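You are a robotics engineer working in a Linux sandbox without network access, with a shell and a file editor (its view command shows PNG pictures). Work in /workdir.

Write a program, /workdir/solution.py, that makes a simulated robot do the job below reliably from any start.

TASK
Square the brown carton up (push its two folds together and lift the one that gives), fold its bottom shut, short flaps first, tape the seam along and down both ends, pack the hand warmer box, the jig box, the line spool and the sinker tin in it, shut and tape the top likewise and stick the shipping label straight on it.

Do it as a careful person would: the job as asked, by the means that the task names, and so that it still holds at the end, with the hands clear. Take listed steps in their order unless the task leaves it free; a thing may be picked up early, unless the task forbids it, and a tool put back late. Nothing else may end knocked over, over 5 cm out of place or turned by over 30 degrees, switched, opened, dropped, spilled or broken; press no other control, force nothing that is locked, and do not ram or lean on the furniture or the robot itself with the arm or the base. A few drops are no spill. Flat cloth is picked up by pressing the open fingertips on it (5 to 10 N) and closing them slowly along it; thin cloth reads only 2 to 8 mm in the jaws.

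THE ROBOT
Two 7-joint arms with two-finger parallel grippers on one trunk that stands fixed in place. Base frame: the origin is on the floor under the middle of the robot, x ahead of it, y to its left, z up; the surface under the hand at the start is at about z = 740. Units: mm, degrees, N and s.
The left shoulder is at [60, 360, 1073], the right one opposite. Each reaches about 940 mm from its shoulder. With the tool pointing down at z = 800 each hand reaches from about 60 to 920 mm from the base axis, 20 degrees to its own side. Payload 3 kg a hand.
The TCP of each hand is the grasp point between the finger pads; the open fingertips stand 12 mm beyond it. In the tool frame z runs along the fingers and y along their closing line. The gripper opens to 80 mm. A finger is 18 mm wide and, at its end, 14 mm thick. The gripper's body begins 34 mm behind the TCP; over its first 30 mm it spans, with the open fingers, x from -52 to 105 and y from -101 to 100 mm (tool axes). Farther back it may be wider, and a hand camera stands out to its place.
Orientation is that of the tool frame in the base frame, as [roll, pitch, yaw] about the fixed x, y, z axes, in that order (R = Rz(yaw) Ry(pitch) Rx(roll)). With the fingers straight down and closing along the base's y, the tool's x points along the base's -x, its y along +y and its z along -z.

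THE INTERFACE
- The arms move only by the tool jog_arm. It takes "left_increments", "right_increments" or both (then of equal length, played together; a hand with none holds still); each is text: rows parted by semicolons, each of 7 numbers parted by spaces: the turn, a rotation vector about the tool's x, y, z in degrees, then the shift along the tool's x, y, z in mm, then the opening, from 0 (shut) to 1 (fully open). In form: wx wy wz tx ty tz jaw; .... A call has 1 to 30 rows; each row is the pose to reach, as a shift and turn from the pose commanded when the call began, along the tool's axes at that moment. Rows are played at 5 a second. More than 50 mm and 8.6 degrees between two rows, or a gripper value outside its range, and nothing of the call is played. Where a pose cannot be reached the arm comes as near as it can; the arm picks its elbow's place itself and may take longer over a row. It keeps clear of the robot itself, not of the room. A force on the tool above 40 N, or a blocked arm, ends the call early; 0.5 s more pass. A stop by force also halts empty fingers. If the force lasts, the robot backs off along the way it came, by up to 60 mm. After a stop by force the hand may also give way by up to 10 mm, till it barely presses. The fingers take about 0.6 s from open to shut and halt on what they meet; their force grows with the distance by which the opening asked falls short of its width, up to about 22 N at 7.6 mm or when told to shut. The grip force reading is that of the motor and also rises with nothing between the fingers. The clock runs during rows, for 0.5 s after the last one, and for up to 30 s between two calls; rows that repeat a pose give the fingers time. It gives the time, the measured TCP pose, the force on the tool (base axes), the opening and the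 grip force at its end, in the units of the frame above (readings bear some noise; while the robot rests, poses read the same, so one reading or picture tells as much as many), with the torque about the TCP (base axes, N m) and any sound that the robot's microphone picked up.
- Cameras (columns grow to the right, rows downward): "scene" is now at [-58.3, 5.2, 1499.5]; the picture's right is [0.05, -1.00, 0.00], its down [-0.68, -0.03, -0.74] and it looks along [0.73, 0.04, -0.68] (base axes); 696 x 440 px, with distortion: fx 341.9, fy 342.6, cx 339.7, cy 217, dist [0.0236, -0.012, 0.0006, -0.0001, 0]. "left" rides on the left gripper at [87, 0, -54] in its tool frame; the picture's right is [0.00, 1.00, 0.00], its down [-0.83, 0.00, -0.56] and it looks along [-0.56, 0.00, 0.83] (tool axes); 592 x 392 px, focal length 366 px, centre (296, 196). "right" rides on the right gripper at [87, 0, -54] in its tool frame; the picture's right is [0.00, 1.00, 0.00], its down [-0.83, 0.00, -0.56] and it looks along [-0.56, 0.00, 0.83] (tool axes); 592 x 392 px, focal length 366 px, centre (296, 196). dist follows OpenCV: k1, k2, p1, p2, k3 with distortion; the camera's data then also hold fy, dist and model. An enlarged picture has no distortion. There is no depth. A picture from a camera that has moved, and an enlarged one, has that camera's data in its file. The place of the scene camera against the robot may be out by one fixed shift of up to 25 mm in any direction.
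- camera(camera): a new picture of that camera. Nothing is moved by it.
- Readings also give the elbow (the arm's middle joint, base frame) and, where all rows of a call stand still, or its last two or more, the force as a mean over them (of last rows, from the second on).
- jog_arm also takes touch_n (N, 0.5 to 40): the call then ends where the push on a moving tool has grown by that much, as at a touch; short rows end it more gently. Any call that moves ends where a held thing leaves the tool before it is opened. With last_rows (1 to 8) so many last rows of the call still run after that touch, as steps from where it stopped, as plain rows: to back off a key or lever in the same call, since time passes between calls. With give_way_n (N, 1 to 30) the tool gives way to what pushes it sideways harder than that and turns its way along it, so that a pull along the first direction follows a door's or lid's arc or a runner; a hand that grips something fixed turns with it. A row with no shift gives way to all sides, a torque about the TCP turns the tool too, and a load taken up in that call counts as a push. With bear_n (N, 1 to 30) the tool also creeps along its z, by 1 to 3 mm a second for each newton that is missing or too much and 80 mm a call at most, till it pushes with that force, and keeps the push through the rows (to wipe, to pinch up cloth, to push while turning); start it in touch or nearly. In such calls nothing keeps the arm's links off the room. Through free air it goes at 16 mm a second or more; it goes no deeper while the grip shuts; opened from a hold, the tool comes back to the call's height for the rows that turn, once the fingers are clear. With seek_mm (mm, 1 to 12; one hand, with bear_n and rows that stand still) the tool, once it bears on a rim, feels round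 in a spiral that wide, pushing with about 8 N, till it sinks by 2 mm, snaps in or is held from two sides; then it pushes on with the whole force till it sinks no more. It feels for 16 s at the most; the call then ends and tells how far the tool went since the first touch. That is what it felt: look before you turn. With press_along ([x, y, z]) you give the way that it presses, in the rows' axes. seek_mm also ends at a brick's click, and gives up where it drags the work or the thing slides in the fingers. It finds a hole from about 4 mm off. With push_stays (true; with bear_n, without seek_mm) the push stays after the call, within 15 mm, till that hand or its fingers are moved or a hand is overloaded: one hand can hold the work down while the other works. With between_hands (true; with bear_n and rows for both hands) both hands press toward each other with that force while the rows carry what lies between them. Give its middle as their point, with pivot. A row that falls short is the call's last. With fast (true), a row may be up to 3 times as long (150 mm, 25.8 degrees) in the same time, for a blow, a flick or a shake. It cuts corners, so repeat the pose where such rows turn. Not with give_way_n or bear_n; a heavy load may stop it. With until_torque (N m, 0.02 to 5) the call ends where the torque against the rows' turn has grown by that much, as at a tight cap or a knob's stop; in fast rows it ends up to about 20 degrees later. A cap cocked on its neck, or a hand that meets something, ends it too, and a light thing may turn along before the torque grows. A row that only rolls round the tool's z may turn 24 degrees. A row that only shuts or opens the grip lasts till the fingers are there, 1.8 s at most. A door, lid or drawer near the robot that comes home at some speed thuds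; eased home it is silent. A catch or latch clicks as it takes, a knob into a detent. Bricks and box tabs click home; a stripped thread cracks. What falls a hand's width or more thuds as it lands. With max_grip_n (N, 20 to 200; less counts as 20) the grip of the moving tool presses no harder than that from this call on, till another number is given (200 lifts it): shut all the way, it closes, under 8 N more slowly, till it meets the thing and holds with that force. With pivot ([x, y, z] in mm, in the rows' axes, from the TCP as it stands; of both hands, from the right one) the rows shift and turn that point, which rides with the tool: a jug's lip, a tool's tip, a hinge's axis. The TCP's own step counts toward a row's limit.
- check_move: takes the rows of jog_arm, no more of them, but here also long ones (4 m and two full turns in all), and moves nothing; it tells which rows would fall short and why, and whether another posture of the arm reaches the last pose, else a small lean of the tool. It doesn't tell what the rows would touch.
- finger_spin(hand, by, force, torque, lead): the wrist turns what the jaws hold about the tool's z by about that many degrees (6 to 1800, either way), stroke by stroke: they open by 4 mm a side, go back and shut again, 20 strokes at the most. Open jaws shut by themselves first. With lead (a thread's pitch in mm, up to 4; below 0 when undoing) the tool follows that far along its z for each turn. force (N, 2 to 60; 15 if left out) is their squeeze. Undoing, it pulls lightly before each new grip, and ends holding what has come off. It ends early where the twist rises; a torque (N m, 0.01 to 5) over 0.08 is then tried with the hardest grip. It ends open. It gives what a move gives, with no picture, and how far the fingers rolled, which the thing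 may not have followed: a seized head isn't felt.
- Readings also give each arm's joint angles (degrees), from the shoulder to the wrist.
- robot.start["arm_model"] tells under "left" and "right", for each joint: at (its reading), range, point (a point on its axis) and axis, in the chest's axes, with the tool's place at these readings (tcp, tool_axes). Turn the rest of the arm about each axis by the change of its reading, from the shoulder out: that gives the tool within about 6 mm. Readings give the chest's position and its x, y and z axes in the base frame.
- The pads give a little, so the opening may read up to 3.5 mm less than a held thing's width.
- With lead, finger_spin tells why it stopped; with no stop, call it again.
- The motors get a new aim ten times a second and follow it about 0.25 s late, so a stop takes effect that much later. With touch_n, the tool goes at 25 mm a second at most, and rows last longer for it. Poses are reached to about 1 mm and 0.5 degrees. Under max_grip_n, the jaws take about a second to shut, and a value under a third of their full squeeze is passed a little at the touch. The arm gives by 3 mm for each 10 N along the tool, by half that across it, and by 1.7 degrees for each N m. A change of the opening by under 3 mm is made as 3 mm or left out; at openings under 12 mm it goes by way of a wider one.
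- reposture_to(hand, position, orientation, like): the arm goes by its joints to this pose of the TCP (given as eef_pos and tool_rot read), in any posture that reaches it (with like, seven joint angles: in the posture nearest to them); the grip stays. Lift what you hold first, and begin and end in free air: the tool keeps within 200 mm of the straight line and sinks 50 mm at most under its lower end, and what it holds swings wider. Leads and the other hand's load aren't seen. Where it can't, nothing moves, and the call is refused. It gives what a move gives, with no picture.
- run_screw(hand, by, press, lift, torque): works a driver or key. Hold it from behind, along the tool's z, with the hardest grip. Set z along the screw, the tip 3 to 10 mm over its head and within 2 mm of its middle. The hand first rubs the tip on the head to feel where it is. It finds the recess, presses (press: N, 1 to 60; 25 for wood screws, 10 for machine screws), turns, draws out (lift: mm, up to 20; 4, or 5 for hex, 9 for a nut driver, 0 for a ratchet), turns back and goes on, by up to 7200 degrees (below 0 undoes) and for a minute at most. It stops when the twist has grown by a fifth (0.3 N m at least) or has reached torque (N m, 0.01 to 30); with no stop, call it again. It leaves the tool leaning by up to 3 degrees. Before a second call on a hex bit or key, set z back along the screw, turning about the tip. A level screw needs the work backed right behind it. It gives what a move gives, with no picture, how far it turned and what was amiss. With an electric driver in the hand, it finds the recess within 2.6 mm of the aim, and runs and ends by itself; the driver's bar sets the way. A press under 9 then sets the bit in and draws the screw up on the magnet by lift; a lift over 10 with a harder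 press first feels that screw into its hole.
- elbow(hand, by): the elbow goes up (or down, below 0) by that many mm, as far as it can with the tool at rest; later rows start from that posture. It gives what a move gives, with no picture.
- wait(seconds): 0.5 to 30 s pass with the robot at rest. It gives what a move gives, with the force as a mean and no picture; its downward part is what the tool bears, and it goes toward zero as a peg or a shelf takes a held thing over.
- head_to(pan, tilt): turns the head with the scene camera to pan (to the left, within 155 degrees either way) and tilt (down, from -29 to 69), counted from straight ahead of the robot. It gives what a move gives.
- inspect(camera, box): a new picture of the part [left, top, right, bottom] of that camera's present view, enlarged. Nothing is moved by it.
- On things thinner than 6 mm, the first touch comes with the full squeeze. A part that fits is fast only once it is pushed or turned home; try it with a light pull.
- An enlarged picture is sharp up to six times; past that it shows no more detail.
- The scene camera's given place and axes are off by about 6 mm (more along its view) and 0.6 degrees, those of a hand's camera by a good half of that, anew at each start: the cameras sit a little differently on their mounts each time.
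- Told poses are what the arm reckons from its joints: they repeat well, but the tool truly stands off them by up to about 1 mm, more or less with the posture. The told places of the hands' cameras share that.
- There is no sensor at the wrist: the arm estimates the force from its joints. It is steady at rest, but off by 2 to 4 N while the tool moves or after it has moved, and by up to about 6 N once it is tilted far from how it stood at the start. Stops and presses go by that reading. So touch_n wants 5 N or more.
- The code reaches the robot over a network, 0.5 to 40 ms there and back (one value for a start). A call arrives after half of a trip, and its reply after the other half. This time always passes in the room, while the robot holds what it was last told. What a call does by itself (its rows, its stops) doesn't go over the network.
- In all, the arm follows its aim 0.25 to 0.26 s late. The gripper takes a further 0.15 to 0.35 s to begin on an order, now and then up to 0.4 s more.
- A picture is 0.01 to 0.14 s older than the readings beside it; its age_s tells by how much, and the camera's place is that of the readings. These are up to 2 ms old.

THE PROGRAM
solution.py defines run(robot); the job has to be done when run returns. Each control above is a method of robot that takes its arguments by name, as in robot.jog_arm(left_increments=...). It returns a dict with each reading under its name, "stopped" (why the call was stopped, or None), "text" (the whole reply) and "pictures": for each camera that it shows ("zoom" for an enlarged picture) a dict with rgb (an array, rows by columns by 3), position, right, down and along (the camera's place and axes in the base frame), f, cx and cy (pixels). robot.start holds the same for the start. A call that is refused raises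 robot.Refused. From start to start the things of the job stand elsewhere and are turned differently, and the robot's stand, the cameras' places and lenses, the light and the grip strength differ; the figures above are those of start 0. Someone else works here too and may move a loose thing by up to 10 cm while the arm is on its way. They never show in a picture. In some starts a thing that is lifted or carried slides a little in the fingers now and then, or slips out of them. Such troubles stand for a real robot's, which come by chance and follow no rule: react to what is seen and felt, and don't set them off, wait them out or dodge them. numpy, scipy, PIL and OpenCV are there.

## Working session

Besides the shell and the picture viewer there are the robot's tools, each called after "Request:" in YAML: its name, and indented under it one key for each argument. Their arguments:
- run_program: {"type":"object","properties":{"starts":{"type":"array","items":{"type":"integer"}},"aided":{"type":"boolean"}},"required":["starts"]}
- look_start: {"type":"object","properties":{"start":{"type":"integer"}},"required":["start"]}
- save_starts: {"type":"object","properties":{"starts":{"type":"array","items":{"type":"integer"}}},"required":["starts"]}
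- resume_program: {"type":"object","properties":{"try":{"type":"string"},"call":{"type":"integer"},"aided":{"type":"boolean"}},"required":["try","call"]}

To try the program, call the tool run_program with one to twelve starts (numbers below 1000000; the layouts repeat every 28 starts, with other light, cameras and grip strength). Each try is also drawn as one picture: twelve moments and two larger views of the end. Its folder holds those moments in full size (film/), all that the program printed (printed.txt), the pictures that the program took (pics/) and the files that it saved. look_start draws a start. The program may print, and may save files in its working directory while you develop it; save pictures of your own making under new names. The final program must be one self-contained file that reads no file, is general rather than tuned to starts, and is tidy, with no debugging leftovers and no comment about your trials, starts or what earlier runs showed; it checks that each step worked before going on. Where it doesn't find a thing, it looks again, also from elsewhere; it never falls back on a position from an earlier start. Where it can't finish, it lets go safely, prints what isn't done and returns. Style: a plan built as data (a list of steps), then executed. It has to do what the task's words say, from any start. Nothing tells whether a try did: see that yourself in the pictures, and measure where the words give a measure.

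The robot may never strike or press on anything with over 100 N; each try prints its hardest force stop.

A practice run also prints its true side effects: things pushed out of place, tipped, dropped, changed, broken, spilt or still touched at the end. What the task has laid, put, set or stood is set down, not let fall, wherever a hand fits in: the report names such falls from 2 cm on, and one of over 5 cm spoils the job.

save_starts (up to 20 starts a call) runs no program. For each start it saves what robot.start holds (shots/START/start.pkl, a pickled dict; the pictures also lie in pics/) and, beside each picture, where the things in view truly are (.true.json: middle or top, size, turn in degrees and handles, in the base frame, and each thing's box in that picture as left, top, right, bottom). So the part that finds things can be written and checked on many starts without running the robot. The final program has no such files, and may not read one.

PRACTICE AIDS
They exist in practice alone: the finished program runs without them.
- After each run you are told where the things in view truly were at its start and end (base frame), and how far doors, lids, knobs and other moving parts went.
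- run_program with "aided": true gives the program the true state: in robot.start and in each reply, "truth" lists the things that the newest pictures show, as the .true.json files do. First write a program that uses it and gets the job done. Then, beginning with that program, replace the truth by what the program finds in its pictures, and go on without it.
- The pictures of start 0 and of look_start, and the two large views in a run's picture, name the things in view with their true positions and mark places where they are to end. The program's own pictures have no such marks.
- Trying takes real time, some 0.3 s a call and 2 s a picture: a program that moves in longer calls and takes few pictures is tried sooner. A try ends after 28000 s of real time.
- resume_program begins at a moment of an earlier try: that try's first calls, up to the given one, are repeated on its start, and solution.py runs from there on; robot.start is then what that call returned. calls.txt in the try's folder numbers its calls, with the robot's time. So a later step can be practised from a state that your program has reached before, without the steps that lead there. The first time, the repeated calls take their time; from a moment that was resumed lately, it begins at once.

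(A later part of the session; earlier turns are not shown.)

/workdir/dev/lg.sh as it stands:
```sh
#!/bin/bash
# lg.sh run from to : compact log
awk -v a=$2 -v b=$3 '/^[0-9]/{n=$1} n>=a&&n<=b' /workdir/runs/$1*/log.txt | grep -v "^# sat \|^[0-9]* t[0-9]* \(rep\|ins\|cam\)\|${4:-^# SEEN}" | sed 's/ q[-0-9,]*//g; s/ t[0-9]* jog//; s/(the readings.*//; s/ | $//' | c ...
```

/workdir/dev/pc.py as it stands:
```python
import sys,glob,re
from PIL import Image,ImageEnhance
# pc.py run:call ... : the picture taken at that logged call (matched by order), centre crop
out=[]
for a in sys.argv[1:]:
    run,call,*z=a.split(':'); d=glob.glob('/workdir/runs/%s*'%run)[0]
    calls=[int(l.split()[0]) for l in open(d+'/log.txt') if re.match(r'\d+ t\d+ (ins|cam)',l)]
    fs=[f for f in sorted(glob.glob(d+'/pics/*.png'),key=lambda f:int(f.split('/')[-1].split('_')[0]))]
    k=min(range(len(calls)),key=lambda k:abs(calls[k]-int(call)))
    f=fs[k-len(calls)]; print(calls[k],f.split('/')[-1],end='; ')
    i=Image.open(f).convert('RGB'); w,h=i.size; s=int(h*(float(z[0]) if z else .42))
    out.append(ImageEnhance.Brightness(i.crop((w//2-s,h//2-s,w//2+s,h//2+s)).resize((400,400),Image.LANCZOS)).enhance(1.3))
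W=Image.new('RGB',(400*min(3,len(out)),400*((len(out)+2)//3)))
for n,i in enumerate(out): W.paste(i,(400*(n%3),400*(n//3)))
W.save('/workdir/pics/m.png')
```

Request:
run_program:
  starts: [20,21,22,23,24,25,26,27]
  aided: true

```text
start 20: the program ran to its end; ended at 359 s after 315 calls; force stops 0; side effects: none; picture: runs/078_start20/film.png
truly, at the start (base frame, mm): brown carton middle [600.0, -225.0, 742.0], turned -90.0 degrees; hand warmer box middle [644.0, 13.0, 757.0], turned -117.0 degrees; brown carton inside top [555.0, -225.0, 818.0], turned -90.0 degrees; jig box middle [534.0, 169.0, 753.0], turned 1.0 degrees; line spool middle [480.0, -43.0, 752.0], turned 157.0 degrees; sinker tin middle [630.0, 121.0, 754.0], turned 55.0 degrees; shipping label middle [771.0, -64.0, 815.0], turned -64.0 degrees; brown carton back bottom flap middle [511.0, -375.0, 751.0], turned to 0.0 degrees (shut 90.0, open 0.0); brown carton front bottom flap middle [511.0, -225.0, 742.0], turned to 0.0 degrees (shut 90.0, open 0.0); brown carton left bottom flap middle [515.0, -200.0, 748.0], turned to 0.0 degrees (shut 90.0, open 0.0); brown carton back wall middle [600.0, -375.0, 751.0], turned to 178.0 degrees (shut 90.0, open 0.0); brown carton left wall middle [600.0, -200.0, 748.0], turned to 2.0 degrees (shut 90.0, open 0.0); brown carton back top flap middle [689.0, -375.0, 751.0], turned to 0.0 degrees (shut 90.0, open 0.0); brown carton front top flap middle [689.0, -225.0, 742.0], turned to 0.0 degrees (shut 90.0, open 0.0); brown carton left top flap middle [685.0, -200.0, 748.0], turned to 0.0 degrees (shut 90.0, open 0.0); label feeder middle [795.0, -53.0, 777.0], turned -64.0 degrees
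truly, at the end (base frame, mm): brown carton middle [555.0, -230.0, 742.0], turned -90.0 degrees; hand warmer box middle [801.0, 223.0, 757.0], turned -180.0 degrees; jig box middle [540.0, 201.0, 753.0], turned -90.0 degrees; line spool middle [640.0, 220.0, 752.0], turned 155.0 degrees; sinker tin middle [719.0, 160.0, 754.0], turned 57.0 degrees; shipping label middle [771.0, -64.0, 815.0], turned -64.0 degrees; brown carton back bottom flap middle [466.0, -239.0, 895.0], turned to 0.0 degrees (shut 90.0, open 0.0); brown carton right bottom flap middle [470.0, -337.0, 818.0], turned to 0.0 degrees (shut 90.0, open 0.0); brown carton back wall middle [555.0, -238.0, 895.0], turned to 93.2 degrees (shut 90.0, open 0.0); brown carton left bottom flap middle [469.0, -133.0, 819.0], turned to -0.0 degrees (shut 90.0, open 0.0); brown carton front bottom flap middle [466.0, -231.0, 742.0], turned to 0.1 degrees (shut 90.0, open 0.0); brown carton right wall middle [555.0, -336.0, 818.0], turned to 86.8 degrees (shut 90.0, open 0.0); brown carton left wall middle [554.0, -132.0, 819.0], turned to 86.8 degrees (shut 90.0, open 0.0); brown carton back top flap middle [643.0, -238.0, 895.0], turned to 0.0 degrees (shut 90.0, open 0.0); brown carton right top flap middle [640.0, -335.0, 818.0], turned to 0.0 degrees (shut 90.0, open 0.0); brown carton left top flap middle [639.0, -132.0, 819.0], turned to -0.0 degrees (shut 90.0, open 0.0)
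truly, parts that move: brown carton back bottom flap turns from 90 (shut) to 0 (open) degrees: 0 at the start, 0 to 0 on the way, 0 at the end; brown carton front bottom flap turns from 90 (shut) to 0 (open) degrees: 0 at the start, 0 to 0.1 on the way, 0.1 at the end; brown carton left bottom flap turns from 90 (shut) to 0 (open) degrees: 0 at the start, 0 to 0 on the way, -0 at the end; brown carton back wall turns from 90 (shut) to 0 (open) degrees: 178 at the start, 45 to 178 on the way, 93.2 at the end; brown carton left wall turns from 90 (shut) to 0 (open) degrees: 2 at the start, 2 to 135.1 on the way, 86.8 at the end; brown carton back top flap turns from 90 (shut) to 0 (open) degrees: 0 at the start, 0 to 0 on the way, 0 at the end; brown carton front top flap turns from 90 (shut) to 0 (open) degrees: 0 at the start, 0 to 0.1 on the way, 0.1 at the end; brown carton left top flap turns from 90 (shut) to 0 (open) degrees: 0 at the start, 0 to 0 on the way, -0 at the end
0@0; 1@31 [580. -80.] 118; 2@31;   TROUBLE #145 stand it bottom up there is no free way for the right hand
  TROUBLE #160 stand it bottom up there is no free way for the right hand
  TROUBLE #172 stand it bottom up there is no free way for the right hand
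  TROUBLE #184 stand it bottom up there is no free way for the right hand
  TROUBLE #195 stand it bottom up there is no free way for the right hand
  TROUBLE #207 stand it bottom up there is no free way for the right hand
  TROUBLE #219 stand it bottom up there is no free way for the right hand
  TROUBLE #234 stand it bottom up there is no free way for the right hand

start 21: the program ran to its end; ended at 1043 s after 595 calls; force stops 0; side effects: hand warmer box was let fall 2 cm into its place; line spool was let fall 2 cm into its place; sinker tin was let fall 3 cm into its place; picture: runs/078_start21/film.png
truly, at the start (base frame, mm): brown carton middle [700.0, -125.0, 742.0], turned -90.0 degrees; hand warmer box middle [655.0, 124.0, 757.0], turned 45.0 degrees; brown carton inside top [655.0, -125.0, 818.0], turned -90.0 degrees; jig box middle [666.0, 28.0, 753.0], turned 3.0 degrees; line spool middle [575.0, 276.0, 752.0], turned 67.0 degrees; sinker tin middle [688.0, 278.0, 754.0], turned -10.0 degrees; shipping label middle [795.0, 92.0, 815.0], turned -100.0 degrees; brown carton back bottom flap middle [611.0, -275.0, 751.0], turned to 0.0 degrees (shut 90.0, open 0.0); brown carton right bottom flap middle [615.0, -300.0, 744.0], turned to -0.0 degrees (shut 90.0, open 0.0); brown carton front bottom flap middle [611.0, -125.0, 742.0], turned to 0.0 degrees (shut 90.0, open 0.0); brown carton left bottom flap middle [615.0, -100.0, 748.0], turned to 0.0 degrees (shut 90.0, open 0.0); label feeder middle [821.0, 87.0, 777.0], turned -100.0 degrees; brown carton back wall middle [700.0, -275.0, 751.0], turned to 178.0 degrees (shut 90.0, open 0.0); brown carton left wall middle [700.0, -100.0, 748.0], turned to 2.0 degrees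 (shut 90.0, open 0.0)
truly, at the end (base frame, mm): brown carton middle [703.0, -24.0, 792.0], turned -61.0 degrees; shipping label middle [663.0, -45.0, 845.0], turned -152.0 degrees
truly, parts that move: brown carton back bottom flap turns from 90 (shut) to 0 (open) degrees: 0 at the start, -3 to 90.3 on the way, 90 at the end; brown carton right bottom flap turns from 90 (shut) to 0 (open) degrees: -0 at the start, -0 to 146.6 on the way, 89.7 at the end; brown carton front bottom flap turns from 90 (shut) to 0 (open) degrees: 0 at the start, 0 to 90.3 on the way, 90 at the end; brown carton left bottom flap turns from 90 (shut) to 0 (open) degrees: 0 at the start, 0 to 140.6 on the way, 89.7 at the end; brown carton back wall turns from 90 (shut) to 0 (open) degrees: 178 at the start, 45 to 178 on the way, 90.6 at the end; brown carton left wall turns from 90 (shut) to 0 (open) degrees: 2 at the start, 2 to 135.1 on the way, 89.4 at the end; brown carton left top flap turns from 90 (shut) to 0 (open) degrees: 0 at the start, -80.8 to 138.6 on the way, 90 at the end; brown carton front top flap turns from 90 (shut) to 0 (open) degrees: 0 at the start, -85.2 to 90.3 on the way, 90.3 at the end
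0@0; 1@32 [630. -60.] 120; 2@32; 3@128; 4@149; 5@169; drift 1 0.4 -1.1 -0.7 -0.3 0.1 -6.9 -0.0 off 0/48 -1/47 6@182 snap; 7@249; 8@276; 9@297; 10@315; 11@331; 12@362; 13@390; 14@419; 15@449; 16@466; drift 1 0.3 -1.2 -0.4 -0.4 0.1 -6.6 -0.1 off -2/48 -2/48 17@479 snap; label [ 8.8 -0.4  0.3  8.9] 0.7 0.01 stuck (array([0.1, 1.9]), np.float64(-0.3)) 18@548; 19@594;

start 22: the program ran to its end; ended at 1099 s after 631 calls; force stops 0; side effects: hand warmer box was let fall 2 cm into its place; jig box was let fall 3 cm into its place; line spool was let fall 2 cm into its place; sinker tin was let fall 3 cm into its place; picture: runs/078_start22/film.png
truly, at the start (base frame, mm): brown carton middle [700.0, -225.0, 742.0], turned -90.0 degrees; hand warmer box middle [690.0, 24.0, 757.0], turned -68.0 degrees; brown carton inside top [655.0, -225.0, 818.0], turned -90.0 degrees; jig box middle [582.0, 2.0, 753.0], turned -64.0 degrees; line spool middle [627.0, 182.0, 752.0], turned 156.0 degrees; sinker tin middle [737.0, 165.0, 754.0], turned -68.0 degrees; shipping label middle [856.0, -11.0, 815.0], turned -75.0 degrees; brown carton back bottom flap middle [611.0, -375.0, 751.0], turned to 0.0 degrees (shut 90.0, open 0.0); brown carton front bottom flap middle [611.0, -225.0, 742.0], turned to 0.0 degrees (shut 90.0, open 0.0); brown carton left bottom flap middle [615.0, -200.0, 748.0], turned to 0.0 degrees (shut 90.0, open 0.0); brown carton back wall middle [700.0, -375.0, 751.0], turned to 178.0 degrees (shut 90.0, open 0.0); brown carton left wall middle [700.0, -200.0, 748.0], turned to 2.0 degrees (shut 90.0, open 0.0); label feeder middle [881.0, -4.0, 777.0], turned -75.0 degrees; brown carton back top flap middle [789.0,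 -375.0, 751.0], turned to 0.0 degrees (shut 90.0, open 0.0)
truly, at the end (base frame, mm): brown carton middle [756.0, -202.0, 792.0], turned -71.0 degrees; shipping label middle [713.0, -213.0, 845.0], turned -161.0 degrees
truly, parts that move: brown carton back bottom flap turns from 90 (shut) to 0 (open) degrees: 0 at the start, -2.9 to 90.3 on the way, 90 at the end; brown carton front bottom flap turns from 90 (shut) to 0 (open) degrees: 0 at the start, 0 to 90.3 on the way, 90 at the end; brown carton left bottom flap turns from 90 (shut) to 0 (open) degrees: 0 at the start, 0 to 142.6 on the way, 89.7 at the end; brown carton back wall turns from 90 (shut) to 0 (open) degrees: 178 at the start, 45 to 178 on the way, 90.7 at the end; brown carton left wall turns from 90 (shut) to 0 (open) degrees: 2 at the start, 2 to 135.1 on the way, 89.3 at the end; brown carton back top flap turns from 90 (shut) to 0 (open) degrees: 0 at the start, -86.6 to 90.3 on the way, 90.1 at the end; brown carton left top flap turns from 90 (shut) to 0 (open) degrees: 0 at the start, -80 to 138.6 on the way, 89.9 at the end; brown carton front top flap turns from 90 (shut) to 0 (open) degrees: 0 at the start, -85 to 90.3 on the way, 90.2 at the end
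0@0; 1@31 [630. -60.] 120; 2@31; 3@138; 4@159; 5@179; drift 1 -0.0 -1.8 -1.4 -1.0 -0.1 -8.0 -0.2 off -0/48 -2/48 6@192 snap; 7@260; 8@287; 9@308; 10@326; 11@342; 12@374; 13@402; 14@432; 15@462; 16@479; drift 1 0.2 -1.7 -1.2 -0.8 0.0 -7.6 -0.2 off -0/48 -0/48 17@492 snap; label [ 9.5 -3.5 -0.1  8.4] 0.69 0.02 stuck (array([0.4, 5.3]), np.float64(0.1)) 18@564; 19@630;

start 23: the program ran to its end; ended at 1170 s after 701 calls; force stops 0; side effects: jig box was let fall 2 cm into its place; picture: runs/078_start23/film.png
truly, at the start (base frame, mm): brown carton middle [650.0, -225.0, 742.0], turned -90.0 degrees; hand warmer box middle [616.0, -62.0, 757.0], turned -77.0 degrees; brown carton inside top [605.0, -225.0, 818.0], turned -90.0 degrees; jig box middle [682.0, 49.0, 753.0], turned -4.0 degrees; line spool middle [528.0, -35.0, 752.0], turned 67.0 degrees; sinker tin middle [561.0, 111.0, 754.0], turned 53.0 degrees; shipping label middle [812.0, -35.0, 815.0], turned -96.0 degrees; brown carton back bottom flap middle [561.0, -375.0, 751.0], turned to 0.0 degrees (shut 90.0, open 0.0); brown carton right bottom flap middle [565.0, -400.0, 744.0], turned to -0.0 degrees (shut 90.0, open 0.0); brown carton front bottom flap middle [561.0, -225.0, 742.0], turned to 0.0 degrees (shut 90.0, open 0.0); brown carton left bottom flap middle [565.0, -200.0, 748.0], turned to 0.0 degrees (shut 90.0, open 0.0); brown carton back wall middle [650.0, -375.0, 751.0], turned to 178.0 degrees (shut 90.0, open 0.0); brown carton left wall middle [650.0, -200.0, 748.0], turned to 2.0 degrees (shut 90.0, open 0.0); brown carton back top flap middle [739.0, -375.0, 751.0], turned to 0.0 degrees (shut 90.0, open 0.0); label feeder middle [838.0, -38.0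, 777.0], turned -96.0 degrees; blue tape gun middle [683.0, -571.0, 769.0], turned 23.0 degrees
truly, at the end (base frame, mm): brown carton middle [705.0, -167.0, 792.0], turned -71.0 degrees; shipping label middle [659.0, -183.0, 845.0], turned -161.0 degrees; blue tape gun middle [686.0, -570.0, 769.0], turned 23.0 degrees; brown carton right top flap middle [654.0, -253.0, 839.0], turned to 89.9 degrees (shut 90.0, open 0.0); brown carton back top flap middle [597.0, -206.0, 843.0], turned to 90.0 degrees (shut 90.0, open 0.0); brown carton back wall middle [561.0, -218.0, 792.0], turned to 90.5 degrees (shut 90.0, open 0.0); brown carton front top flap middle [669.0, -179.0, 843.0], turned to 90.2 degrees (shut 90.0, open 0.0); leaflet middle [1026.0, -390.0, 873.0], turned -80.0 degrees
truly, parts that move: brown carton back bottom flap turns from 90 (shut) to 0 (open) degrees: 0 at the start, -2.9 to 90.3 on the way, 90 at the end; brown carton right bottom flap turns from 90 (shut) to 0 (open) degrees: -0 at the start, -0 to 142.9 on the way, 89.7 at the end; brown carton front bottom flap turns from 90 (shut) to 0 (open) degrees: 0 at the start, 0 to 90.3 on the way, 90 at the end; brown carton left bottom flap turns from 90 (shut) to 0 (open) degrees: 0 at the start, 0 to 144.9 on the way, 89.7 at the end; brown carton back wall turns from 90 (shut) to 0 (open) degrees: 178 at the start, 45 to 178 on the way, 90.5 at the end; brown carton left wall turns from 90 (shut) to 0 (open) degrees: 2 at the start, 2 to 135.1 on the way, 89.5 at the end; brown carton back top flap turns from 90 (shut) to 0 (open) degrees: 0 at the start, -87.8 to 90.3 on the way, 90 at the end; brown carton front top flap turns from 90 (shut) to 0 (open) degrees: 0 at the start,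 -85.4 to 90.3 on the way, 90.2 at the end
0@0; 1@31 [590. -60.] 118; 2@31; 3@140; 4@162; 5@182;   TROUBLE #208 tape the bottom stopped in row 4 (right hand): the held thing left the tool; the commanded pose is now the measured one
rests 15009/0.91/0.00 9983/0.71/0.12 8875/0.68/0.14 10607/0.71/0.09 drift 3 -0.9 1.4 -1.2 -2.1 -1.6 -9.0 -0.7 off 0/48 -2/48 6@195 snap; 7@292; 8@319; 9@340; 10@357; 11@371; 12@403; 13@431; 14@461; 15@491; 16@508; drift 1 -0.3 push 11 climb -0.8 -2.3 -1.8 -1.7 -9.2 -0.2   TROUBLE #577 tape the top stopped (right hand): the held thing left the tool; the commanded pose is now the measured one
rests 14707/0.89/0.00 9835/0.70/0.12 8526/0.66/0.14 10304/0.69/0.09 off 0/47 -0/48 off -0/48 -1/47 17@521 snap thud; label [ 6.4 -0.7 -0.6  7.7] 0.71 0.0 stuck (array([-1.9, -1.3]), np.float64(-0.3)) 18@611; 19@680;

start 24: the program ran to its end; ended at 1157 s after 665 calls; force stops 0; side effects: hand warmer box was let fall 2 cm into its place; jig box was let fall 3 cm into its place; sinker tin was let fall 2 cm into its place; picture: runs/078_start24/film.png
truly, at the start (base frame, mm): brown carton middle [700.0, -125.0, 742.0], turned -90.0 degrees; hand warmer box middle [691.0, 70.0, 757.0], turned 82.0 degrees; brown carton inside top [655.0, -125.0, 818.0], turned -90.0 degrees; jig box middle [596.0, 176.0, 753.0], turned 173.0 degrees; line spool middle [637.0, 269.0, 752.0], turned -166.0 degrees; sinker tin middle [747.0, 210.0, 754.0], turned -57.0 degrees; shipping label middle [877.0, 53.0, 815.0], turned -110.0 degrees; brown carton back bottom flap middle [611.0, -275.0, 751.0], turned to 0.0 degrees (shut 90.0, open 0.0); brown carton right bottom flap middle [615.0, -300.0, 744.0], turned to -0.0 degrees (shut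 90.0, open 0.0); brown carton back wall middle [700.0, -275.0, 751.0], turned to 178.0 degrees (shut 90.0, open 0.0); brown carton front bottom flap middle [611.0, -125.0, 742.0], turned to 0.0 degrees (shut 90.0, open 0.0); brown carton left bottom flap middle [615.0, -100.0, 748.0], turned to 0.0 degrees (shut 90.0, open 0.0); brown carton left wall middle [700.0, -100.0, 748.0], turned to 2.0 degrees (shut 90.0, open 0.0); brown carton back top flap middle [789.0, -275.0, 751.0], turned to 0.0 degrees (shut 90.0, open 0.0); brown carton front top flap middle [789.0, -125.0, 742.0], turned to 0.0 degrees (shut 90.0, open 0.0); brown carton left top flap middle [785.0, -100.0, 748.0], turned to 0.0 degrees (shut 90.0, open 0.0)
truly, at the end (base frame, mm): brown carton middle [709.0, -21.0, 792.0], turned -61.0 degrees; shipping label middle [667.0, -42.0, 845.0], turned -151.0 degrees
truly, parts that move: brown carton back bottom flap turns from 90 (shut) to 0 (open) degrees: 0 at the start, -2.9 to 90.3 on the way, 90 at the end; brown carton right bottom flap turns from 90 (shut) to 0 (open) degrees: -0 at the start, -0 to 142.5 on the way, 89.7 at the end; brown carton back wall turns from 90 (shut) to 0 (open) degrees: 178 at the start, 45 to 178 on the way, 90.7 at the end; brown carton front bottom flap turns from 90 (shut) to 0 (open) degrees: 0 at the start, 0 to 90.3 on the way, 90 at the end; brown carton left bottom flap turns from 90 (shut) to 0 (open) degrees: 0 at the start, 0 to 142.4 on the way, 89.7 at the end; brown carton left wall turns from 90 (shut) to 0 (open) degrees: 2 at the start, 2 to 135.1 on the way, 89.3 at the end; brown carton back top flap turns from 90 (shut) to 0 (open) degrees: 0 at the start, -87.3 to 90.3 on the way, 90.1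 at the end; brown carton front top flap turns from 90 (shut) to 0 (open) degrees: 0 at the start, -84.3 to 90.3 on the way, 90.3 at the end
0@0; 1@30 [630. -60.] 120; 2@30; 3@109; 4@130; 5@150; drift 1 -0.7 -1.8 -2.8 -0.6 0.2 -8.7 -0.6 off 0/48 -2/47   TROUBLE #233 tape the bottom there is no tape on the seam at -90, the seam at -70
off -0/48 -2/48 drift 0 -0.5 -1.6 -2.3 -0.7 -0.2 -8.8 -0.6 off 0/47 -2/49 6@163 snap; 7@316; 8@343; 9@364; 10@382; 11@397; 12@428; 13@458; 14@487; 15@517; 16@534; drift 1 -0.8 -2.1 -2.1 -0.8 0.1 -8.7 -0.2 off -0/48 -2/48 17@547 snap; label [12.1 -1.4  0.   7.5] 0.75 0.03 stuck (array([-2.1,  2.8]), np.float64(0.1)) 18@618; 19@664;

start 25: the program ran to its end; ended at 1217 s after 731 calls; force stops 0; side effects: hand warmer box was let fall 2 cm into its place; jig box was let fall 2 cm into its place; line spool was let fall 3 cm into its place; sinker tin was let fall 2 cm into its place; picture: runs/078_start25/film.png
truly, at the start (base frame, mm): brown carton middle [650.0, -225.0, 742.0], turned -90.0 degrees; hand warmer box middle [687.0, 31.0, 757.0], turned -14.0 degrees; brown carton inside top [605.0, -225.0, 818.0], turned -90.0 degrees; jig box middle [529.0, -49.0, 753.0], turned 86.0 degrees; line spool middle [629.0, 149.0, 752.0], turned 80.0 degrees; sinker tin middle [641.0, -85.0, 754.0], turned -7.0 degrees; shipping label middle [818.0, -4.0, 815.0], turned -81.0 degrees; brown carton back bottom flap middle [561.0, -375.0, 751.0], turned to 0.0 degrees (shut 90.0, open 0.0); brown carton front bottom flap middle [561.0, -225.0, 742.0], turned to 0.0 degrees (shut 90.0, open 0.0); brown carton left bottom flap middle [565.0, -200.0, 748.0], turned to 0.0 degrees (shut 90.0, open 0.0); brown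 carton back wall middle [650.0, -375.0, 751.0], turned to 178.0 degrees (shut 90.0, open 0.0); brown carton left wall middle [650.0, -200.0, 748.0], turned to 2.0 degrees (shut 90.0, open 0.0); label feeder middle [844.0, 0.0, 777.0], turned -81.0 degrees; brown carton back top flap middle [739.0, -375.0, 751.0], turned to 0.0 degrees (shut 90.0, open 0.0); brown carton left top flap middle [735.0, -200.0, 748.0], turned to 0.0 degrees (shut 90.0, open 0.0); brown carton front top flap middle [739.0, -225.0, 742.0], turned to 0.0 degrees (shut 90.0, open 0.0)
truly, at the end (base frame, mm): brown carton middle [676.0, -181.0, 792.0], turned -80.0 degrees; shipping label middle [628.0, -188.0, 845.0], turned -171.0 degrees; brown carton right top flap middle [611.0, -257.0, 839.0], turned to 89.9 degrees (shut 90.0, open 0.0)
truly, parts that move: brown carton back bottom flap turns from 90 (shut) to 0 (open) degrees: 0 at the start, -2.8 to 90.3 on the way, 90 at the end; brown carton front bottom flap turns from 90 (shut) to 0 (open) degrees: 0 at the start, 0 to 90.3 on the way, 90 at the end; brown carton left bottom flap turns from 90 (shut) to 0 (open) degrees: 0 at the start, 0 to 144.4 on the way, 89.7 at the end; brown carton back wall turns from 90 (shut) to 0 (open) degrees: 178 at the start, 45 to 178 on the way, 90.5 at the end; brown carton left wall turns from 90 (shut) to 0 (open) degrees: 2 at the start, 2 to 135.1 on the way, 89.5 at the end; brown carton back top flap turns from 90 (shut) to 0 (open) degrees: 0 at the start, -86.8 to 90.3 on the way, 90 at the end; brown carton left top flap turns from 90 (shut) to 0 (open) degrees: 0 at the start, -80.3 to 138.6 on the way, 89.9 at the end; brown carton front top flap turns from 90 (shut) to 0 (open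) degrees: 0 at the start, -85 to 90.3 on the way, 90.2 at the end
0@0; 1@31 [590. -60.] 118;   TROUBLE #77 square the carton up stopped (left hand): the held thing left the tool; the commanded pose is now the measured one
rests 3138/0.71/0.00 2308/0.63/0.01   TROUBLE #124 square the carton up stopped in row 4 (left hand): the held thing left the tool; the commanded pose is now the measured one
rests 5514/0.62/0.00 4287/0.70/0.08 2606/0.52/0.09   TROUBLE #150 square the carton up stopped in row 4 (left hand): the held thing left the tool; the commanded pose is now the measured one
rests 5458/0.61/0.00 4214/0.70/0.09 2650/0.52/0.09 2@31 thud; 3@227; 4@248; 5@268; drift 4 -1.6 0.7 -1.2 -2.5 -2.2 -9.7 -1.3 off 2/48 0/48 6@281 snap; 7@351; 8@378; 9@399; 10@415; 11@429; 12@461; 13@492; 14@529; 15@560; 16@577; drift 4 -0.8 push 11 0.0 -2.3 -1.9 -1.6 -9.8 -0.9 off 0/48 0/48 17@590 snap; label [ 9.1 -0.9 -0.9  8.2] 0.69 0.0 stuck (array([-1. ,  1.7]), np.float64(-0.2)) 18@661; 19@730;

start 26: the program ran to its end; ended at 1103 s after 628 calls; force stops 1, the hardest at 40 N; side effects: hand warmer box was let fall 2 cm into its place; jig box was let fall 2 cm into its place; line spool was let fall 3 cm into its place; sinker tin was let fall 3 cm into its place; picture: runs/078_start26/film.png
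truly, at the start (base frame, mm): brown carton middle [650.0, -225.0, 742.0], turned -90.0 degrees; hand warmer box middle [541.0, 37.0, 757.0], turned 82.0 degrees; brown carton inside top [605.0, -225.0, 818.0], turned -90.0 degrees; jig box middle [514.0, -87.0, 753.0], turned -20.0 degrees; line spool middle [627.0, 211.0, 752.0], turned 9.0 degrees; sinker tin middle [638.0, -79.0, 754.0], turned 121.0 degrees; shipping label middle [748.0, 86.0, 815.0], turned -55.0 degrees; brown carton back bottom flap middle [561.0, -375.0, 751.0], turned to 0.0 degrees (shut 90.0, open 0.0); label feeder middle [770.0, 100.0, 777.0], turned -55.0 degrees; brown carton front bottom flap middle [561.0, -225.0, 742.0], turned to 0.0 degrees (shut 90.0, open 0.0); brown carton left bottom flap middle [565.0, -200.0, 748.0], turned to 0.0 degrees (shut 90.0, open 0.0); brown carton back wall middle [650.0, -375.0, 751.0], turned to 178.0 degrees (shut 90.0, open 0.0); brown carton left wall middle [650.0, -200.0, 748.0], turned to 2.0 degrees (shut 90.0, open 0.0); brown carton back top flap middle [739.0, -375.0, 751.0], turned to 0.0 degrees (shut 90.0, open 0.0)
truly, at the end (base frame, mm): shipping label middle [659.0, -160.0, 845.0], turned -162.0 degrees
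truly, parts that move: brown carton back bottom flap turns from 90 (shut) to 0 (open) degrees: 0 at the start, -2.9 to 90.3 on the way, 90 at the end; brown carton front bottom flap turns from 90 (shut) to 0 (open) degrees: 0 at the start, 0 to 90.3 on the way, 90 at the end; brown carton left bottom flap turns from 90 (shut) to 0 (open) degrees: 0 at the start, 0 to 144.2 on the way, 89.7 at the end; brown carton back wall turns from 90 (shut) to 0 (open) degrees: 178 at the start, 45 to 178 on the way, 90.6 at the end; brown carton left wall turns from 90 (shut) to 0 (open) degrees: 2 at the start, 2 to 135.1 on the way, 89.4 at the end; brown carton back top flap turns from 90 (shut) to 0 (open) degrees: 0 at the start, -87.5 to 90.3 on the way, 90 at the end; brown carton left top flap turns from 90 (shut) to 0 (open) degrees: 0 at the start, -80.8 to 138.6 on the way, 90 at the end; brown carton front top flap turns from 90 (shut) to 0 (open) degrees: 0 at the start, -85.8 to 90.3 on the way, 90.3 at the end
0@0; 1@30 [590. -60.] 118;   TROUBLE #113 square the carton up stopped in row 2 (left hand): the force on the tool passed its limit at 40 N 
2@30; 3@146; 4@167; 5@187; drift 4 -0.8 0.7 -0.8 -0.5 -0.1 -7.4 -0.3 off -2/47 -4/48 6@200 snap; 7@266; 8@293; 9@314; 10@330; 11@344; 12@376; 13@404; 14@433; 15@463; 16@480; drift 4 0.2 0.3 -0.8 -0.2 0.0 -7.0 -0.5 off -2/48 -2/47 17@493 snap; label [ 8.3  0.3 -0.7 10.6] 0.74 0.01 stuck (array([-0.8,  1.1]), np.float64(-1.2)) 18@559; 19@627;

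start 27: the program ran to its end; ended at 1088 s after 643 calls; force stops 0; side effects: hand warmer box was let fall 2 cm into its place; jig box was let fall 3 cm into its place; picture: runs/078_start27/film.png
truly, at the start (base frame, mm): brown carton middle [650.0, -125.0, 742.0], turned -90.0 degrees; hand warmer box middle [675.0, 42.0, 757.0], turned 176.0 degrees; brown carton inside top [605.0, -125.0, 818.0], turned -90.0 degrees; jig box middle [544.0, 34.0, 753.0], turned 88.0 degrees; line spool middle [620.0, 134.0, 752.0], turned -84.0 degrees; sinker tin middle [605.0, 306.0, 754.0], turned 86.0 degrees; shipping label middle [801.0, 129.0, 815.0], turned -105.0 degrees; brown carton back bottom flap middle [561.0, -275.0, 751.0], turned to 0.0 degrees (shut 90.0, open 0.0); brown carton front bottom flap middle [561.0, -125.0, 742.0], turned to 0.0 degrees (shut 90.0, open 0.0); brown carton left bottom flap middle [565.0, -100.0, 748.0], turned to 0.0 degrees (shut 90.0, open 0.0); brown carton back wall middle [650.0, -275.0, 751.0], turned to 178.0 degrees (shut 90.0, open 0.0); brown carton left wall middle [650.0, -100.0, 748.0], turned to 2.0 degrees (shut 90.0, open 0.0); brown carton left top flap middle [735.0, -100.0, 748.0], turned to 0.0 degrees (shut 90.0, open 0.0); brown carton back top flap middle [739.0, -275.0, 751.0], turned to 0.0 degrees (shut 90.0, open 0.0); brown carton front top flap middle [739.0, -125.0, 742.0], turned to 0.0 degrees (shut 90.0, open 0.0); label feeder middle [826.0, 122.0, 777.0], turned -105.0 degrees
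truly, at the end (base frame, mm): brown carton middle [665.0, -28.0, 792.0], turned -63.0 degrees; shipping label middle [623.0, -47.0, 845.0], turned -153.0 degrees; blue tape gun middle [759.0, -480.0, 769.0], turned 10.0 degrees; brown carton right top flap middle [626.0, -120.0, 839.0], turned to 90.0 degrees (shut 90.0, open 0.0); leaflet middle [1054.0, -287.0, 873.0], turned -90.0 degrees
truly, parts that move: brown carton back bottom flap turns from 90 (shut) to 0 (open) degrees: 0 at the start, -2.9 to 90.3 on the way, 90 at the end; brown carton front bottom flap turns from 90 (shut) to 0 (open) degrees: 0 at the start, 0 to 90.3 on the way, 90 at the end; brown carton left bottom flap turns from 90 (shut) to 0 (open) degrees: 0 at the start, 0 to 140 on the way, 89.7 at the end; brown carton back wall turns from 90 (shut) to 0 (open) degrees: 178 at the start, 45 to 178 on the way, 90.3 at the end; brown carton left wall turns from 90 (shut) to 0 (open) degrees: 2 at the start, 2 to 135.1 on the way, 89.7 at the end; brown carton left top flap turns from 90 (shut) to 0 (open) degrees: 0 at the start, -80.8 to 138.6 on the way, 90 at the end; brown carton back top flap turns from 90 (shut) to 0 (open) degrees: 0 at the start, -88.1 to 90.3 on the way, 90.1 at the end; brown carton front top flap turns from 90 (shut) to 0 (open) degrees: 0 at the start, -86.3 to 90.3 on the way, 90.3 at the end
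0@0; 1@32 [590. -60.] 118;   TROUBLE #78 square the carton up stopped (left hand): the held thing left the tool; the commanded pose is now the measured one
rests 5245/0.59/0.00 3921/0.66/0.08 2865/0.53/0.06 2@32; 3@136; 4@157; 5@177; drift 2 1.8 -1.8 -0.7 -0.4 -0.1 -7.5 -0.4 off -1/49 -2/48 6@190 snap; 7@257; 8@284; 9@305; 10@323; 11@337; 12@368; 13@399; 14@429; 15@459; 16@477; drift 2 1.8 -1.5 -0.9 -0.4 -0.2 -7.1 -0.3   TROUBLE #543 tape the top stopped (right hand): the held thing left the tool; the commanded pose is now the measured one
rests 14969/0.88/0.00 10429/0.65/0.06 9040/0.51/0.07 11790/0.74/0.05 off -2/48 -2/48 off -0/48 -2/48 17@490 snap; label [9.3 0.2 0.  6.6] 0.7 0.01 stuck (array([0. , 2.5]), np.float64(-0.1)) 18@576; 19@624;
```

```bash
cd /workdir; awk '/STEP 3/{f=1} f' runs/078_start20/log.txt | grep -v "cam \|ins \|SEEN\|# fit" | head -24 | cut -c1-190; echo; grep "# sat" runs/078_start24/log.txt | sed 's/# sat the //; s/seam at //' | tr '\n' ';' | cut -c1-900; echo; dev/lg.sh 078_start26 100 116 | cut -c1-150
```

```text
# STEP 3 stand it bottom up
141 t228 jog r4 q9,-29,-26,128,8,77,-86 | L 467,382,1198 F1,1,1 g60 R 466,-463,1198 F1,-0,1 g40 | 
142 t230 rep r q13,-14,-5,137,-17,88,-43 d0 | L 467,383,1198 F1,0,2 g60 R 406,-370,1043 F-1,-2,0 g40 | 
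143 t232 rep r q17,1,16,147,-42,100,1 d4 | L 467,382,1198 F-0,1,1 g60 R 351,-345,977 F-1,-2,-1 g40 | 
144 t234 rep r q21,16,37,156,-66,111,44 d1 | L 467,382,1198 F1,0,1 g60 R 338,-281,947 F1,-3,-1 g40 | 
# REFUSED reposture_to it found no way there; nothing moved [  -6.   14.   59.  168. -106.  100.   82.]
# REFUSED reposture_to it found no way there; nothing moved [  -6.   14.   59.  168. -106.  100.   82.]
145 t235 rep r q8,14,47,162,-86,105,63 d2 | L 467,382,1198 F-1,3,-0 g60 R 374,-264,931 F-1,-4,-0 g40 | 
# REFUSED reposture_to it found no way there; nothing moved [  -6.   14.   59.  168. -106.  100.   82.]
# REFUSED reposture_to it found no way there; nothing moved [  -6.   14.   59.  168. -106.  100.   82.]
# REFUSED reposture_to it found no way there; nothing moved [  -6.   14.   59.  168. -106.  100.   82.]
# REFUSED reposture_to it found no way there; nothing moved [  -6.   14.   59.  168. -106.  100.   82.]
# REFUSED reposture_to it found no way there; nothing moved [  -6.   14.   59.  168. -106.  100.   82.]
# REFUSED reposture_to it found no way there; nothing moved [  -6.   14.   59.  168. -106.  100.   82.]
# REFUSED reposture_to it found no way there; nothing moved [  -6.   14.   59.  168. -106.  100.   82.]
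# REFUSED reposture_to it found no way there; nothing moved [  -6.   14.   59.  168. -106.  100.   82.]
# TROUBLE there is no free way for the right hand
146 t237 rep r q12,3,36,156,-71,98,28 d1 | L 467,382,1198 F1,2,1 g60 R 394,-297,974 F-1,-3,-2 g40 | 
147 t239 rep r q14,-8,25,150,-57,91,-8 d1 | L 466,382,1198 F0,0,1 g60 R 409,-306,1019 F-1,-3,-0 g40 | 
148 t240 rep r q11,-19,-0,139,-24,84,-47 d0 | L 467,382,1198 F1,1,2 g60 R 425,-371,1069 F-1,-1,0 g40 | 
149 t242 rep r q8,-29,-25,128,8,77,-86 d1 | L 467,382,1198 F0,1,1 g60 R 466,-464,1199 F-1,-1,0 g40 | 
#   C 555 -231 90 88 0 1 1 2 err [ 0.5 -0.7] 0.4 in=510,-230,818/-90
154 t245 rep r q-1,-20,5,139,-17,83,-41 d0 | L 467,382,1198 F2,1,2 g60 R 414,-392,1066 F-1,-3,2 g40 | 
155 t247 rep r q-11,-10,36,150,-42,90,4 d1 | L 467,382,1198 F0,0,1 g60 R 368,-376,998 F-0,-3,-0 g40 | 

-90 -1;-70 3;-50 28;-30 29;-10 29;10 29;30 29;50 29;70 29;90 30;left end 35;right end 34;-90 -1;-70 1;-50 29;-30 29;-10 28;10 29;30 29;50 29;70 29;90 30;left end 34;right end 34;-90 30;-70 28;-50 28;-30 28;-10 28;10 28;30 29;50 29;70 29;90 29;left end 34;right end 34;-90 31;-70 29;-50 29;-30 29;-10 29;10 29;30 30;50 30;70 30;90 30;left end 25;right end 32;

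100 l4 | L 700,279,775 F1,-0,1 g76 R 624,-658,1076 F-0,0,-1 g80
# MOVED hand warmer box 699.0 279.0 757.0 0.0
101 l3 | L 700,280,815 F1,-1,-1 g76 R 624,-658,1076 F-0,0,-1 g80
102 l2 | L 700,280,905 F0,-1,-1 g76 R 624,-658,1076 F-0,0,-0 g80
104 l4 r4 | L 700,280,905 F1,-1,0 g60 R 624,-659,1076 F-1,0,-0 g80
110 l3 r3 | L 652,-105,769 F-0,-1,2 g60 R 651,-449,783 F0,-0,-1 g80
112 l3 r3 | L 652,-105,755 F0,0,2 g60 R 651,-450,768 F1,-0,1 g80
113 l2 | L 652,-110,755 F2,-1,1 g60 R 651,-450,768 F0,-0,1 g80 | stopped in row 2 (left hand): the force on the tool passed its limit at 40 N 
# TROUBLE stopped in row 2 (left hand): the force on the tool passed its limit at 40 N 
114 r9 | L 652,-110,755 F2,0,1 g60 R 651,-455,928 F1,0,-0 g80
115 l9 | L 652,-104,914 F1,-2,-1 g60 R 651,-455,928 F1,1,0 g80
```

```bash
cd /workdir; sed -n 97,207p src/b_things.py
```

```text
def together(pairs, **options):
    left, right = zip(*pairs)
    return dict(left=list(left), right=list(right), **options)


def fold_block(flat, offset, lean, back=0.0, up=0.0):
    """The left fingertips on the table against the flat carton's left fold."""
    R = frame(-Z * cosd(lean) - flat.along * sind(lean), x=flat.along)
    tip = flat.at(102 + back, offset, 4 + up + 18 * (sind(lean) - sind(12)))
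    return Pose(tip - R @ vec(-9, 0, 12), R, 0.75)


def fold_lift(flat, offset, angle, back=0.0, up=0.0):
    """The right hand's outer pad on the right fold, as that swings up about its crease."""
    R = frame(-Z * cosd(10) + flat.along * sind(10), y=flat.along)
    lower = np.interp(angle, [15, 30, 55, 75, 90], [0, 4, 7, 12, 14])
    tip = flat.at(-100 - 150 * cosd(angle) - back, offset, 9.2 + 150 * sind(angle) - lower + up)
    return Pose(tip - R @ vec(0, -40, 12), R, 1.0)


def approach_folds(flat, offset, first):
    def both(up):
        return fold_block(flat, offset, 12, 8, up), fold_lift(flat, offset, first, 10, up)
    return [together([both(110)]), together([both(15)]), together([both(0)], step=6),
            dict(left=[fold_block(flat, offset, 12)], step=4)]


def raise_fold(flat, pushed, offset, first):
    """Swings the walls past square and holds them, so that they stay square when let go."""
    def both(angle):
        lean = np.interp(angle, [30, 70], [12, 25])
        return (fold_block(flat, offset, lean, max(0, angle - 78) * 1.3, max(0, angle - 95) * 3),
                lift(angle))

    def lift(angle, **options):
        return fold_lift(pushed, offset, angle, **options)
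    return [together([both(a) for a in np.linspace(first, first + 12, 9)]),
            together([both(a) for a in np.linspace(first + 12, 105, 17)[1:]]),
            dict(left=[fold_block(flat, offset, 25, 130, 200)]),
            dict(right=[lift(a) for a in np.linspace(105, 138, 6)]), dict(wait=25),
            dict(right=[lift(a) for a in np.linspace(138, 80, 10)] + [lift(80, back=10, up=70)])]


def squaring_script(flat, offset, first):
    flat = flat.level(TABLE)
    return approach_folds(flat, offset, first) + raise_fold(flat, flat, offset, first)


def squaring_room(flat, offset, first):
    """Balls for the room that the hands and the carton take while it is squared up."""
    wall = [rod(*(flat.at(100 + reach, across, reach) for across in (-120, 120)), 10) for reach in range(0, 106, 15)]
    return np.vstack([sweep(squaring_script(flat, offset, first)), footprint(flat_box(flat)), *wall])


def drag_script(start, end):
    """Presses on the flat carton and draws it over the table."""
    def on(flat, up):
        return Pose(flat.level(TABLE).at(-75, 0, 20 + up), rot(Z, flat.yaw - 90) @ DOWN, 1.0)
    return [dict(right=[on(start, 100)]), dict(right=[on(start, 16)], step=25), dict(right=[on(start, -3)], step=3),
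            dict(right=[on(end, -3)], step=10), dict(right=[on(end, 20)], step=10), dict(right=[on(end, 100)])]


def flap_pinch(carton, pitch, up, jaw=0.0):
    """The right hand on the long flap that is uppermost at a pitch of 0, and the far one at 90."""
    out = -carton.across * cosd(pitch) + Z * sind(pitch)
    side = carton.across * sind(pitch) + Z * cosd(pitch)
    R = frame(-out * cosd(23) - carton.along * sind(23), x=-carton.along)
    crease = carton.p + side * 76.75 + out * LONG_CREASE + Z * up
    sag = rot(carton.along, pitch / 30)
    return Pose(crease + sag @ out * 60, sag @ R, jaw)


def set_down_script(end):
    return [dict(right=[flap_pinch(end, 90, 12)], step=10), dict(right=[flap_pinch(end, 90, -1)], step=3),
            dict(right=[flap_pinch(end, 90, -1, 0.4)] * 4), dict(right=[flap_pinch(end, 90, 70, 0.4)])]


def stand_script(start, end):
    """Pinches the upper long flap of the lying carton and stands it with that end up."""
    near = flap_pinch(start, 0, 0, 0.5)
    swing = [flap_pinch(start.toward(end, s), 90 * s, 40 + 30 * math.sin(math.pi * s)) for s in np.linspace(0, 1, 16)]
    return [dict(right=[near.moved(Z * 20 - start.across * 55)]),
            dict(right=[near.moved(-start.across * 40), near], step=15), dict(right=[near.opened(0.0)] * 4),
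            dict(right=swing[:1], step=8), dict(right=swing), *set_down_script(end)]


def carry_script(start, end):
    """Takes the open tube along by a flap; squeezed by its ends, it would go out of square."""
    return [dict(right=[flap_pinch(start, 90, 70, 0.5)]), dict(right=[flap_pinch(start, 90, 0, 0.5)], step=15),
            dict(right=[flap_pinch(start, 90, 0)] * 4), dict(right=[flap_pinch(start, 90, 15)], step=5),
            *set_down_script(end)]


def tumble_script(start, end):
    """Takes the inverted carton between the fingertips of both hands and lays it on its side."""
    def both(share, half, up=0.0):
        carton = start.toward(end, share)._replace(yaw=start.toward(end, min(1, 2 * share)).yaw)
        roll = rot(carton.along, 90 * share)
        middle = carton.p + roll @ (Z * 15 - carton.across * 35) + Z * up
        lean = roll @ (carton.across * sind(65) - Z * cosd(65))
        poses = []
        for push, tilt in ((-carton.along, 2), (carton.along, 11)):
            R = frame(push * cosd(tilt) + lean * sind(tilt), x=-lean)
            poses.append(Pose(middle - push * half - R @ vec(9, 0, 12), R, 0.4))
        return poses
    swing = [both(s, 98, 15 + 50 * math.sin(math.pi * s)) for s in np.linspace(0, 1, 16)]
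    return [together([both(0, 145, 40)]), together([both(0, 130)]), together([both(0, 110)], step=8),
            together([both(0, 98)], step=3), together([both(0, 98, 15)], step=8), together(swing),
            together([both(1, 98)], step=4), together([both(1, 115)], step=5),
            together([both(1, 145, 30), both(1, 150, 130)])]
```

```bash
cd /workdir; grep "#   C" runs/078_start26/log.txt | head -4 | cut -c1-100; dev/lg.sh 078_start26 120 140 | cut -c1-130; cat runs/0[67]*/log.txt | grep -o " q[-0-9]*,[-0-9]*,[-0-9]*,1[5-7][0-9],[-0-9,]*" | awk -F, '{c[$4]++} END{for(k in c) print k":"c[k]}' | sort | tr '\n' ' '; grep -n "^LIMITS" -A2 src/a_core.py; dev/lg.sh 078_start24 180 215 | cut -c1-150 | grep " r[0-9]"; python dev/pc.py 078_start24:231:0.3 078_start24:233:0.4 078_start24:313:0.3
```

```text
#   C 638 -250 90 -1 -0 0 0 -0 err [-12.  -24.8] -0.0 in=605,-225,818/-90
#   C 652 -227 90 0 -1 1 0 -0 err [ 1.6 -1.6] -0.1 in=605,-225,818/-90
#   C 652 -227 90 -0 -1 1 1 -0 err [ 1.7 -2.3] 0.3 in=605,-225,818/-90
#   C 652 -225 90 92 0 1 0 1 err [1.6 1. ] 0.5 in=605,-226,818/-90
# fit 160537 0.97 0.000
#   C 652 -227 90 -0 -1 1 1 -0 err [ 1.7 -2.3] 0.3 in=605,-225,818/-90
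129 l3 r3 | L 651,-106,769 F1,-1,0 g60 R 653,-449,782 F1,0,0 g80
131 l3 r3 | L 651,-106,754 F1,0,2 g60 R 653,-450,768 F1,1,2 g80
132 l2 | L 651,-114,755 F1,-0,2 g60 R 653,-450,768 F1,1,1 g80
133 r8 | L 651,-113,755 F0,1,1 g60 R 653,-436,768 F2,-0,1 g80 | stopped in row 6 (right hand): the force on the tool changed by as
134 l9 r9 | L 652,-109,755 F-1,7,1 g60 R 653,-429,800 F2,-10,3 g80
135 l16 r16 | L 651,-75,784 F1,1,-3 g60 R 651,-239,900 F1,-2,5 g80
136 l5 | L 650,18,956 F0,-1,-1 g60 R 651,-238,899 F0,1,5 g80
137 r6 | L 650,18,956 F2,-2,0 g60 R 654,-171,869 F-2,-11,32 g80
138 t223 wai {'seconds': 25} | L 650,18,956 F2,-2,0 g60 R 654,-168,869 F-1,-7,31 g80
139 r12 | L 650,18,956 F0,-1,-0 g60 R 651,-313,973 F2,-1,1 g80
150:21 151:22 152:16 153:16 154:8 155:7 156:8 157:7 158:6 159:9 160:7 161:4 162:5 163:3 164:5 165:3 166:12 167:6 146:LIMITS = np.array([[-164, 164], [-99, 99], [-164, 164], [6, 174],
147-                   [-164, 164], [-33, 179], [-209, 119]], float)
148-
191 r2 | L 600,8,933 F1,1,17 g47 R 700,-182,1064 F1,2,-5 g22
192 r7 | L 600,8,933 F0,2,17 g47 R 688,-162,1064 F-0,-1,-4 g22 | heard: rip
193 r8 | L 600,8,933 F0,2,17 g47 R 686,-158,1102 F-1,-2,-7 g22 | heard: rip
194 r11 | L 600,8,933 F0,2,17 g47 R 676,-142,1120 F-0,2,-7 g22
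195 r3 | L 600,8,933 F1,1,17 g47 R 670,-133,1121 F-1,2,-7 g22
196 r8 | L 600,8,933 F0,2,18 g47 R 704,-192,1083 F-2,4,1 g22 | heard: snap, rip
197 r2 | L 600,8,933 F1,1,17 g47 R 699,-184,1082 F-1,2,5 g22 | heard: rip
202 r7 | L 652,45,934 F-0,2,20 g0 R 671,-135,1081 F-0,3,3 g22 | heard: rip, rip
203 r9 | L 652,45,934 F-0,2,20 g0 R 634,-72,1082 F-2,3,2 g22 | heard: rip
204 r30 | L 652,44,934 F0,1,20 g0 R 488,180,1013 F-1,4,-4 g23 | heard: rip
205 r1 | L 652,44,934 F0,1,20 g0 R 488,178,1007 F-3,8,-4 g23 | heard: rip
206 r7 | L 652,44,934 F1,0,19 g0 R 488,179,976 F-5,8,-3 g23 | heard: rip
207 r17 | L 652,44,934 F1,1,19 g0 R 525,116,1040 F-4,5,-4 g23 | heard: snap
208 r13 | L 652,44,934 F1,0,20 g0 R 497,166,1024 F-2,3,-6 g22
230 268_zoom.png; 233 271_right.png; 313 356_zoom.png; 
```

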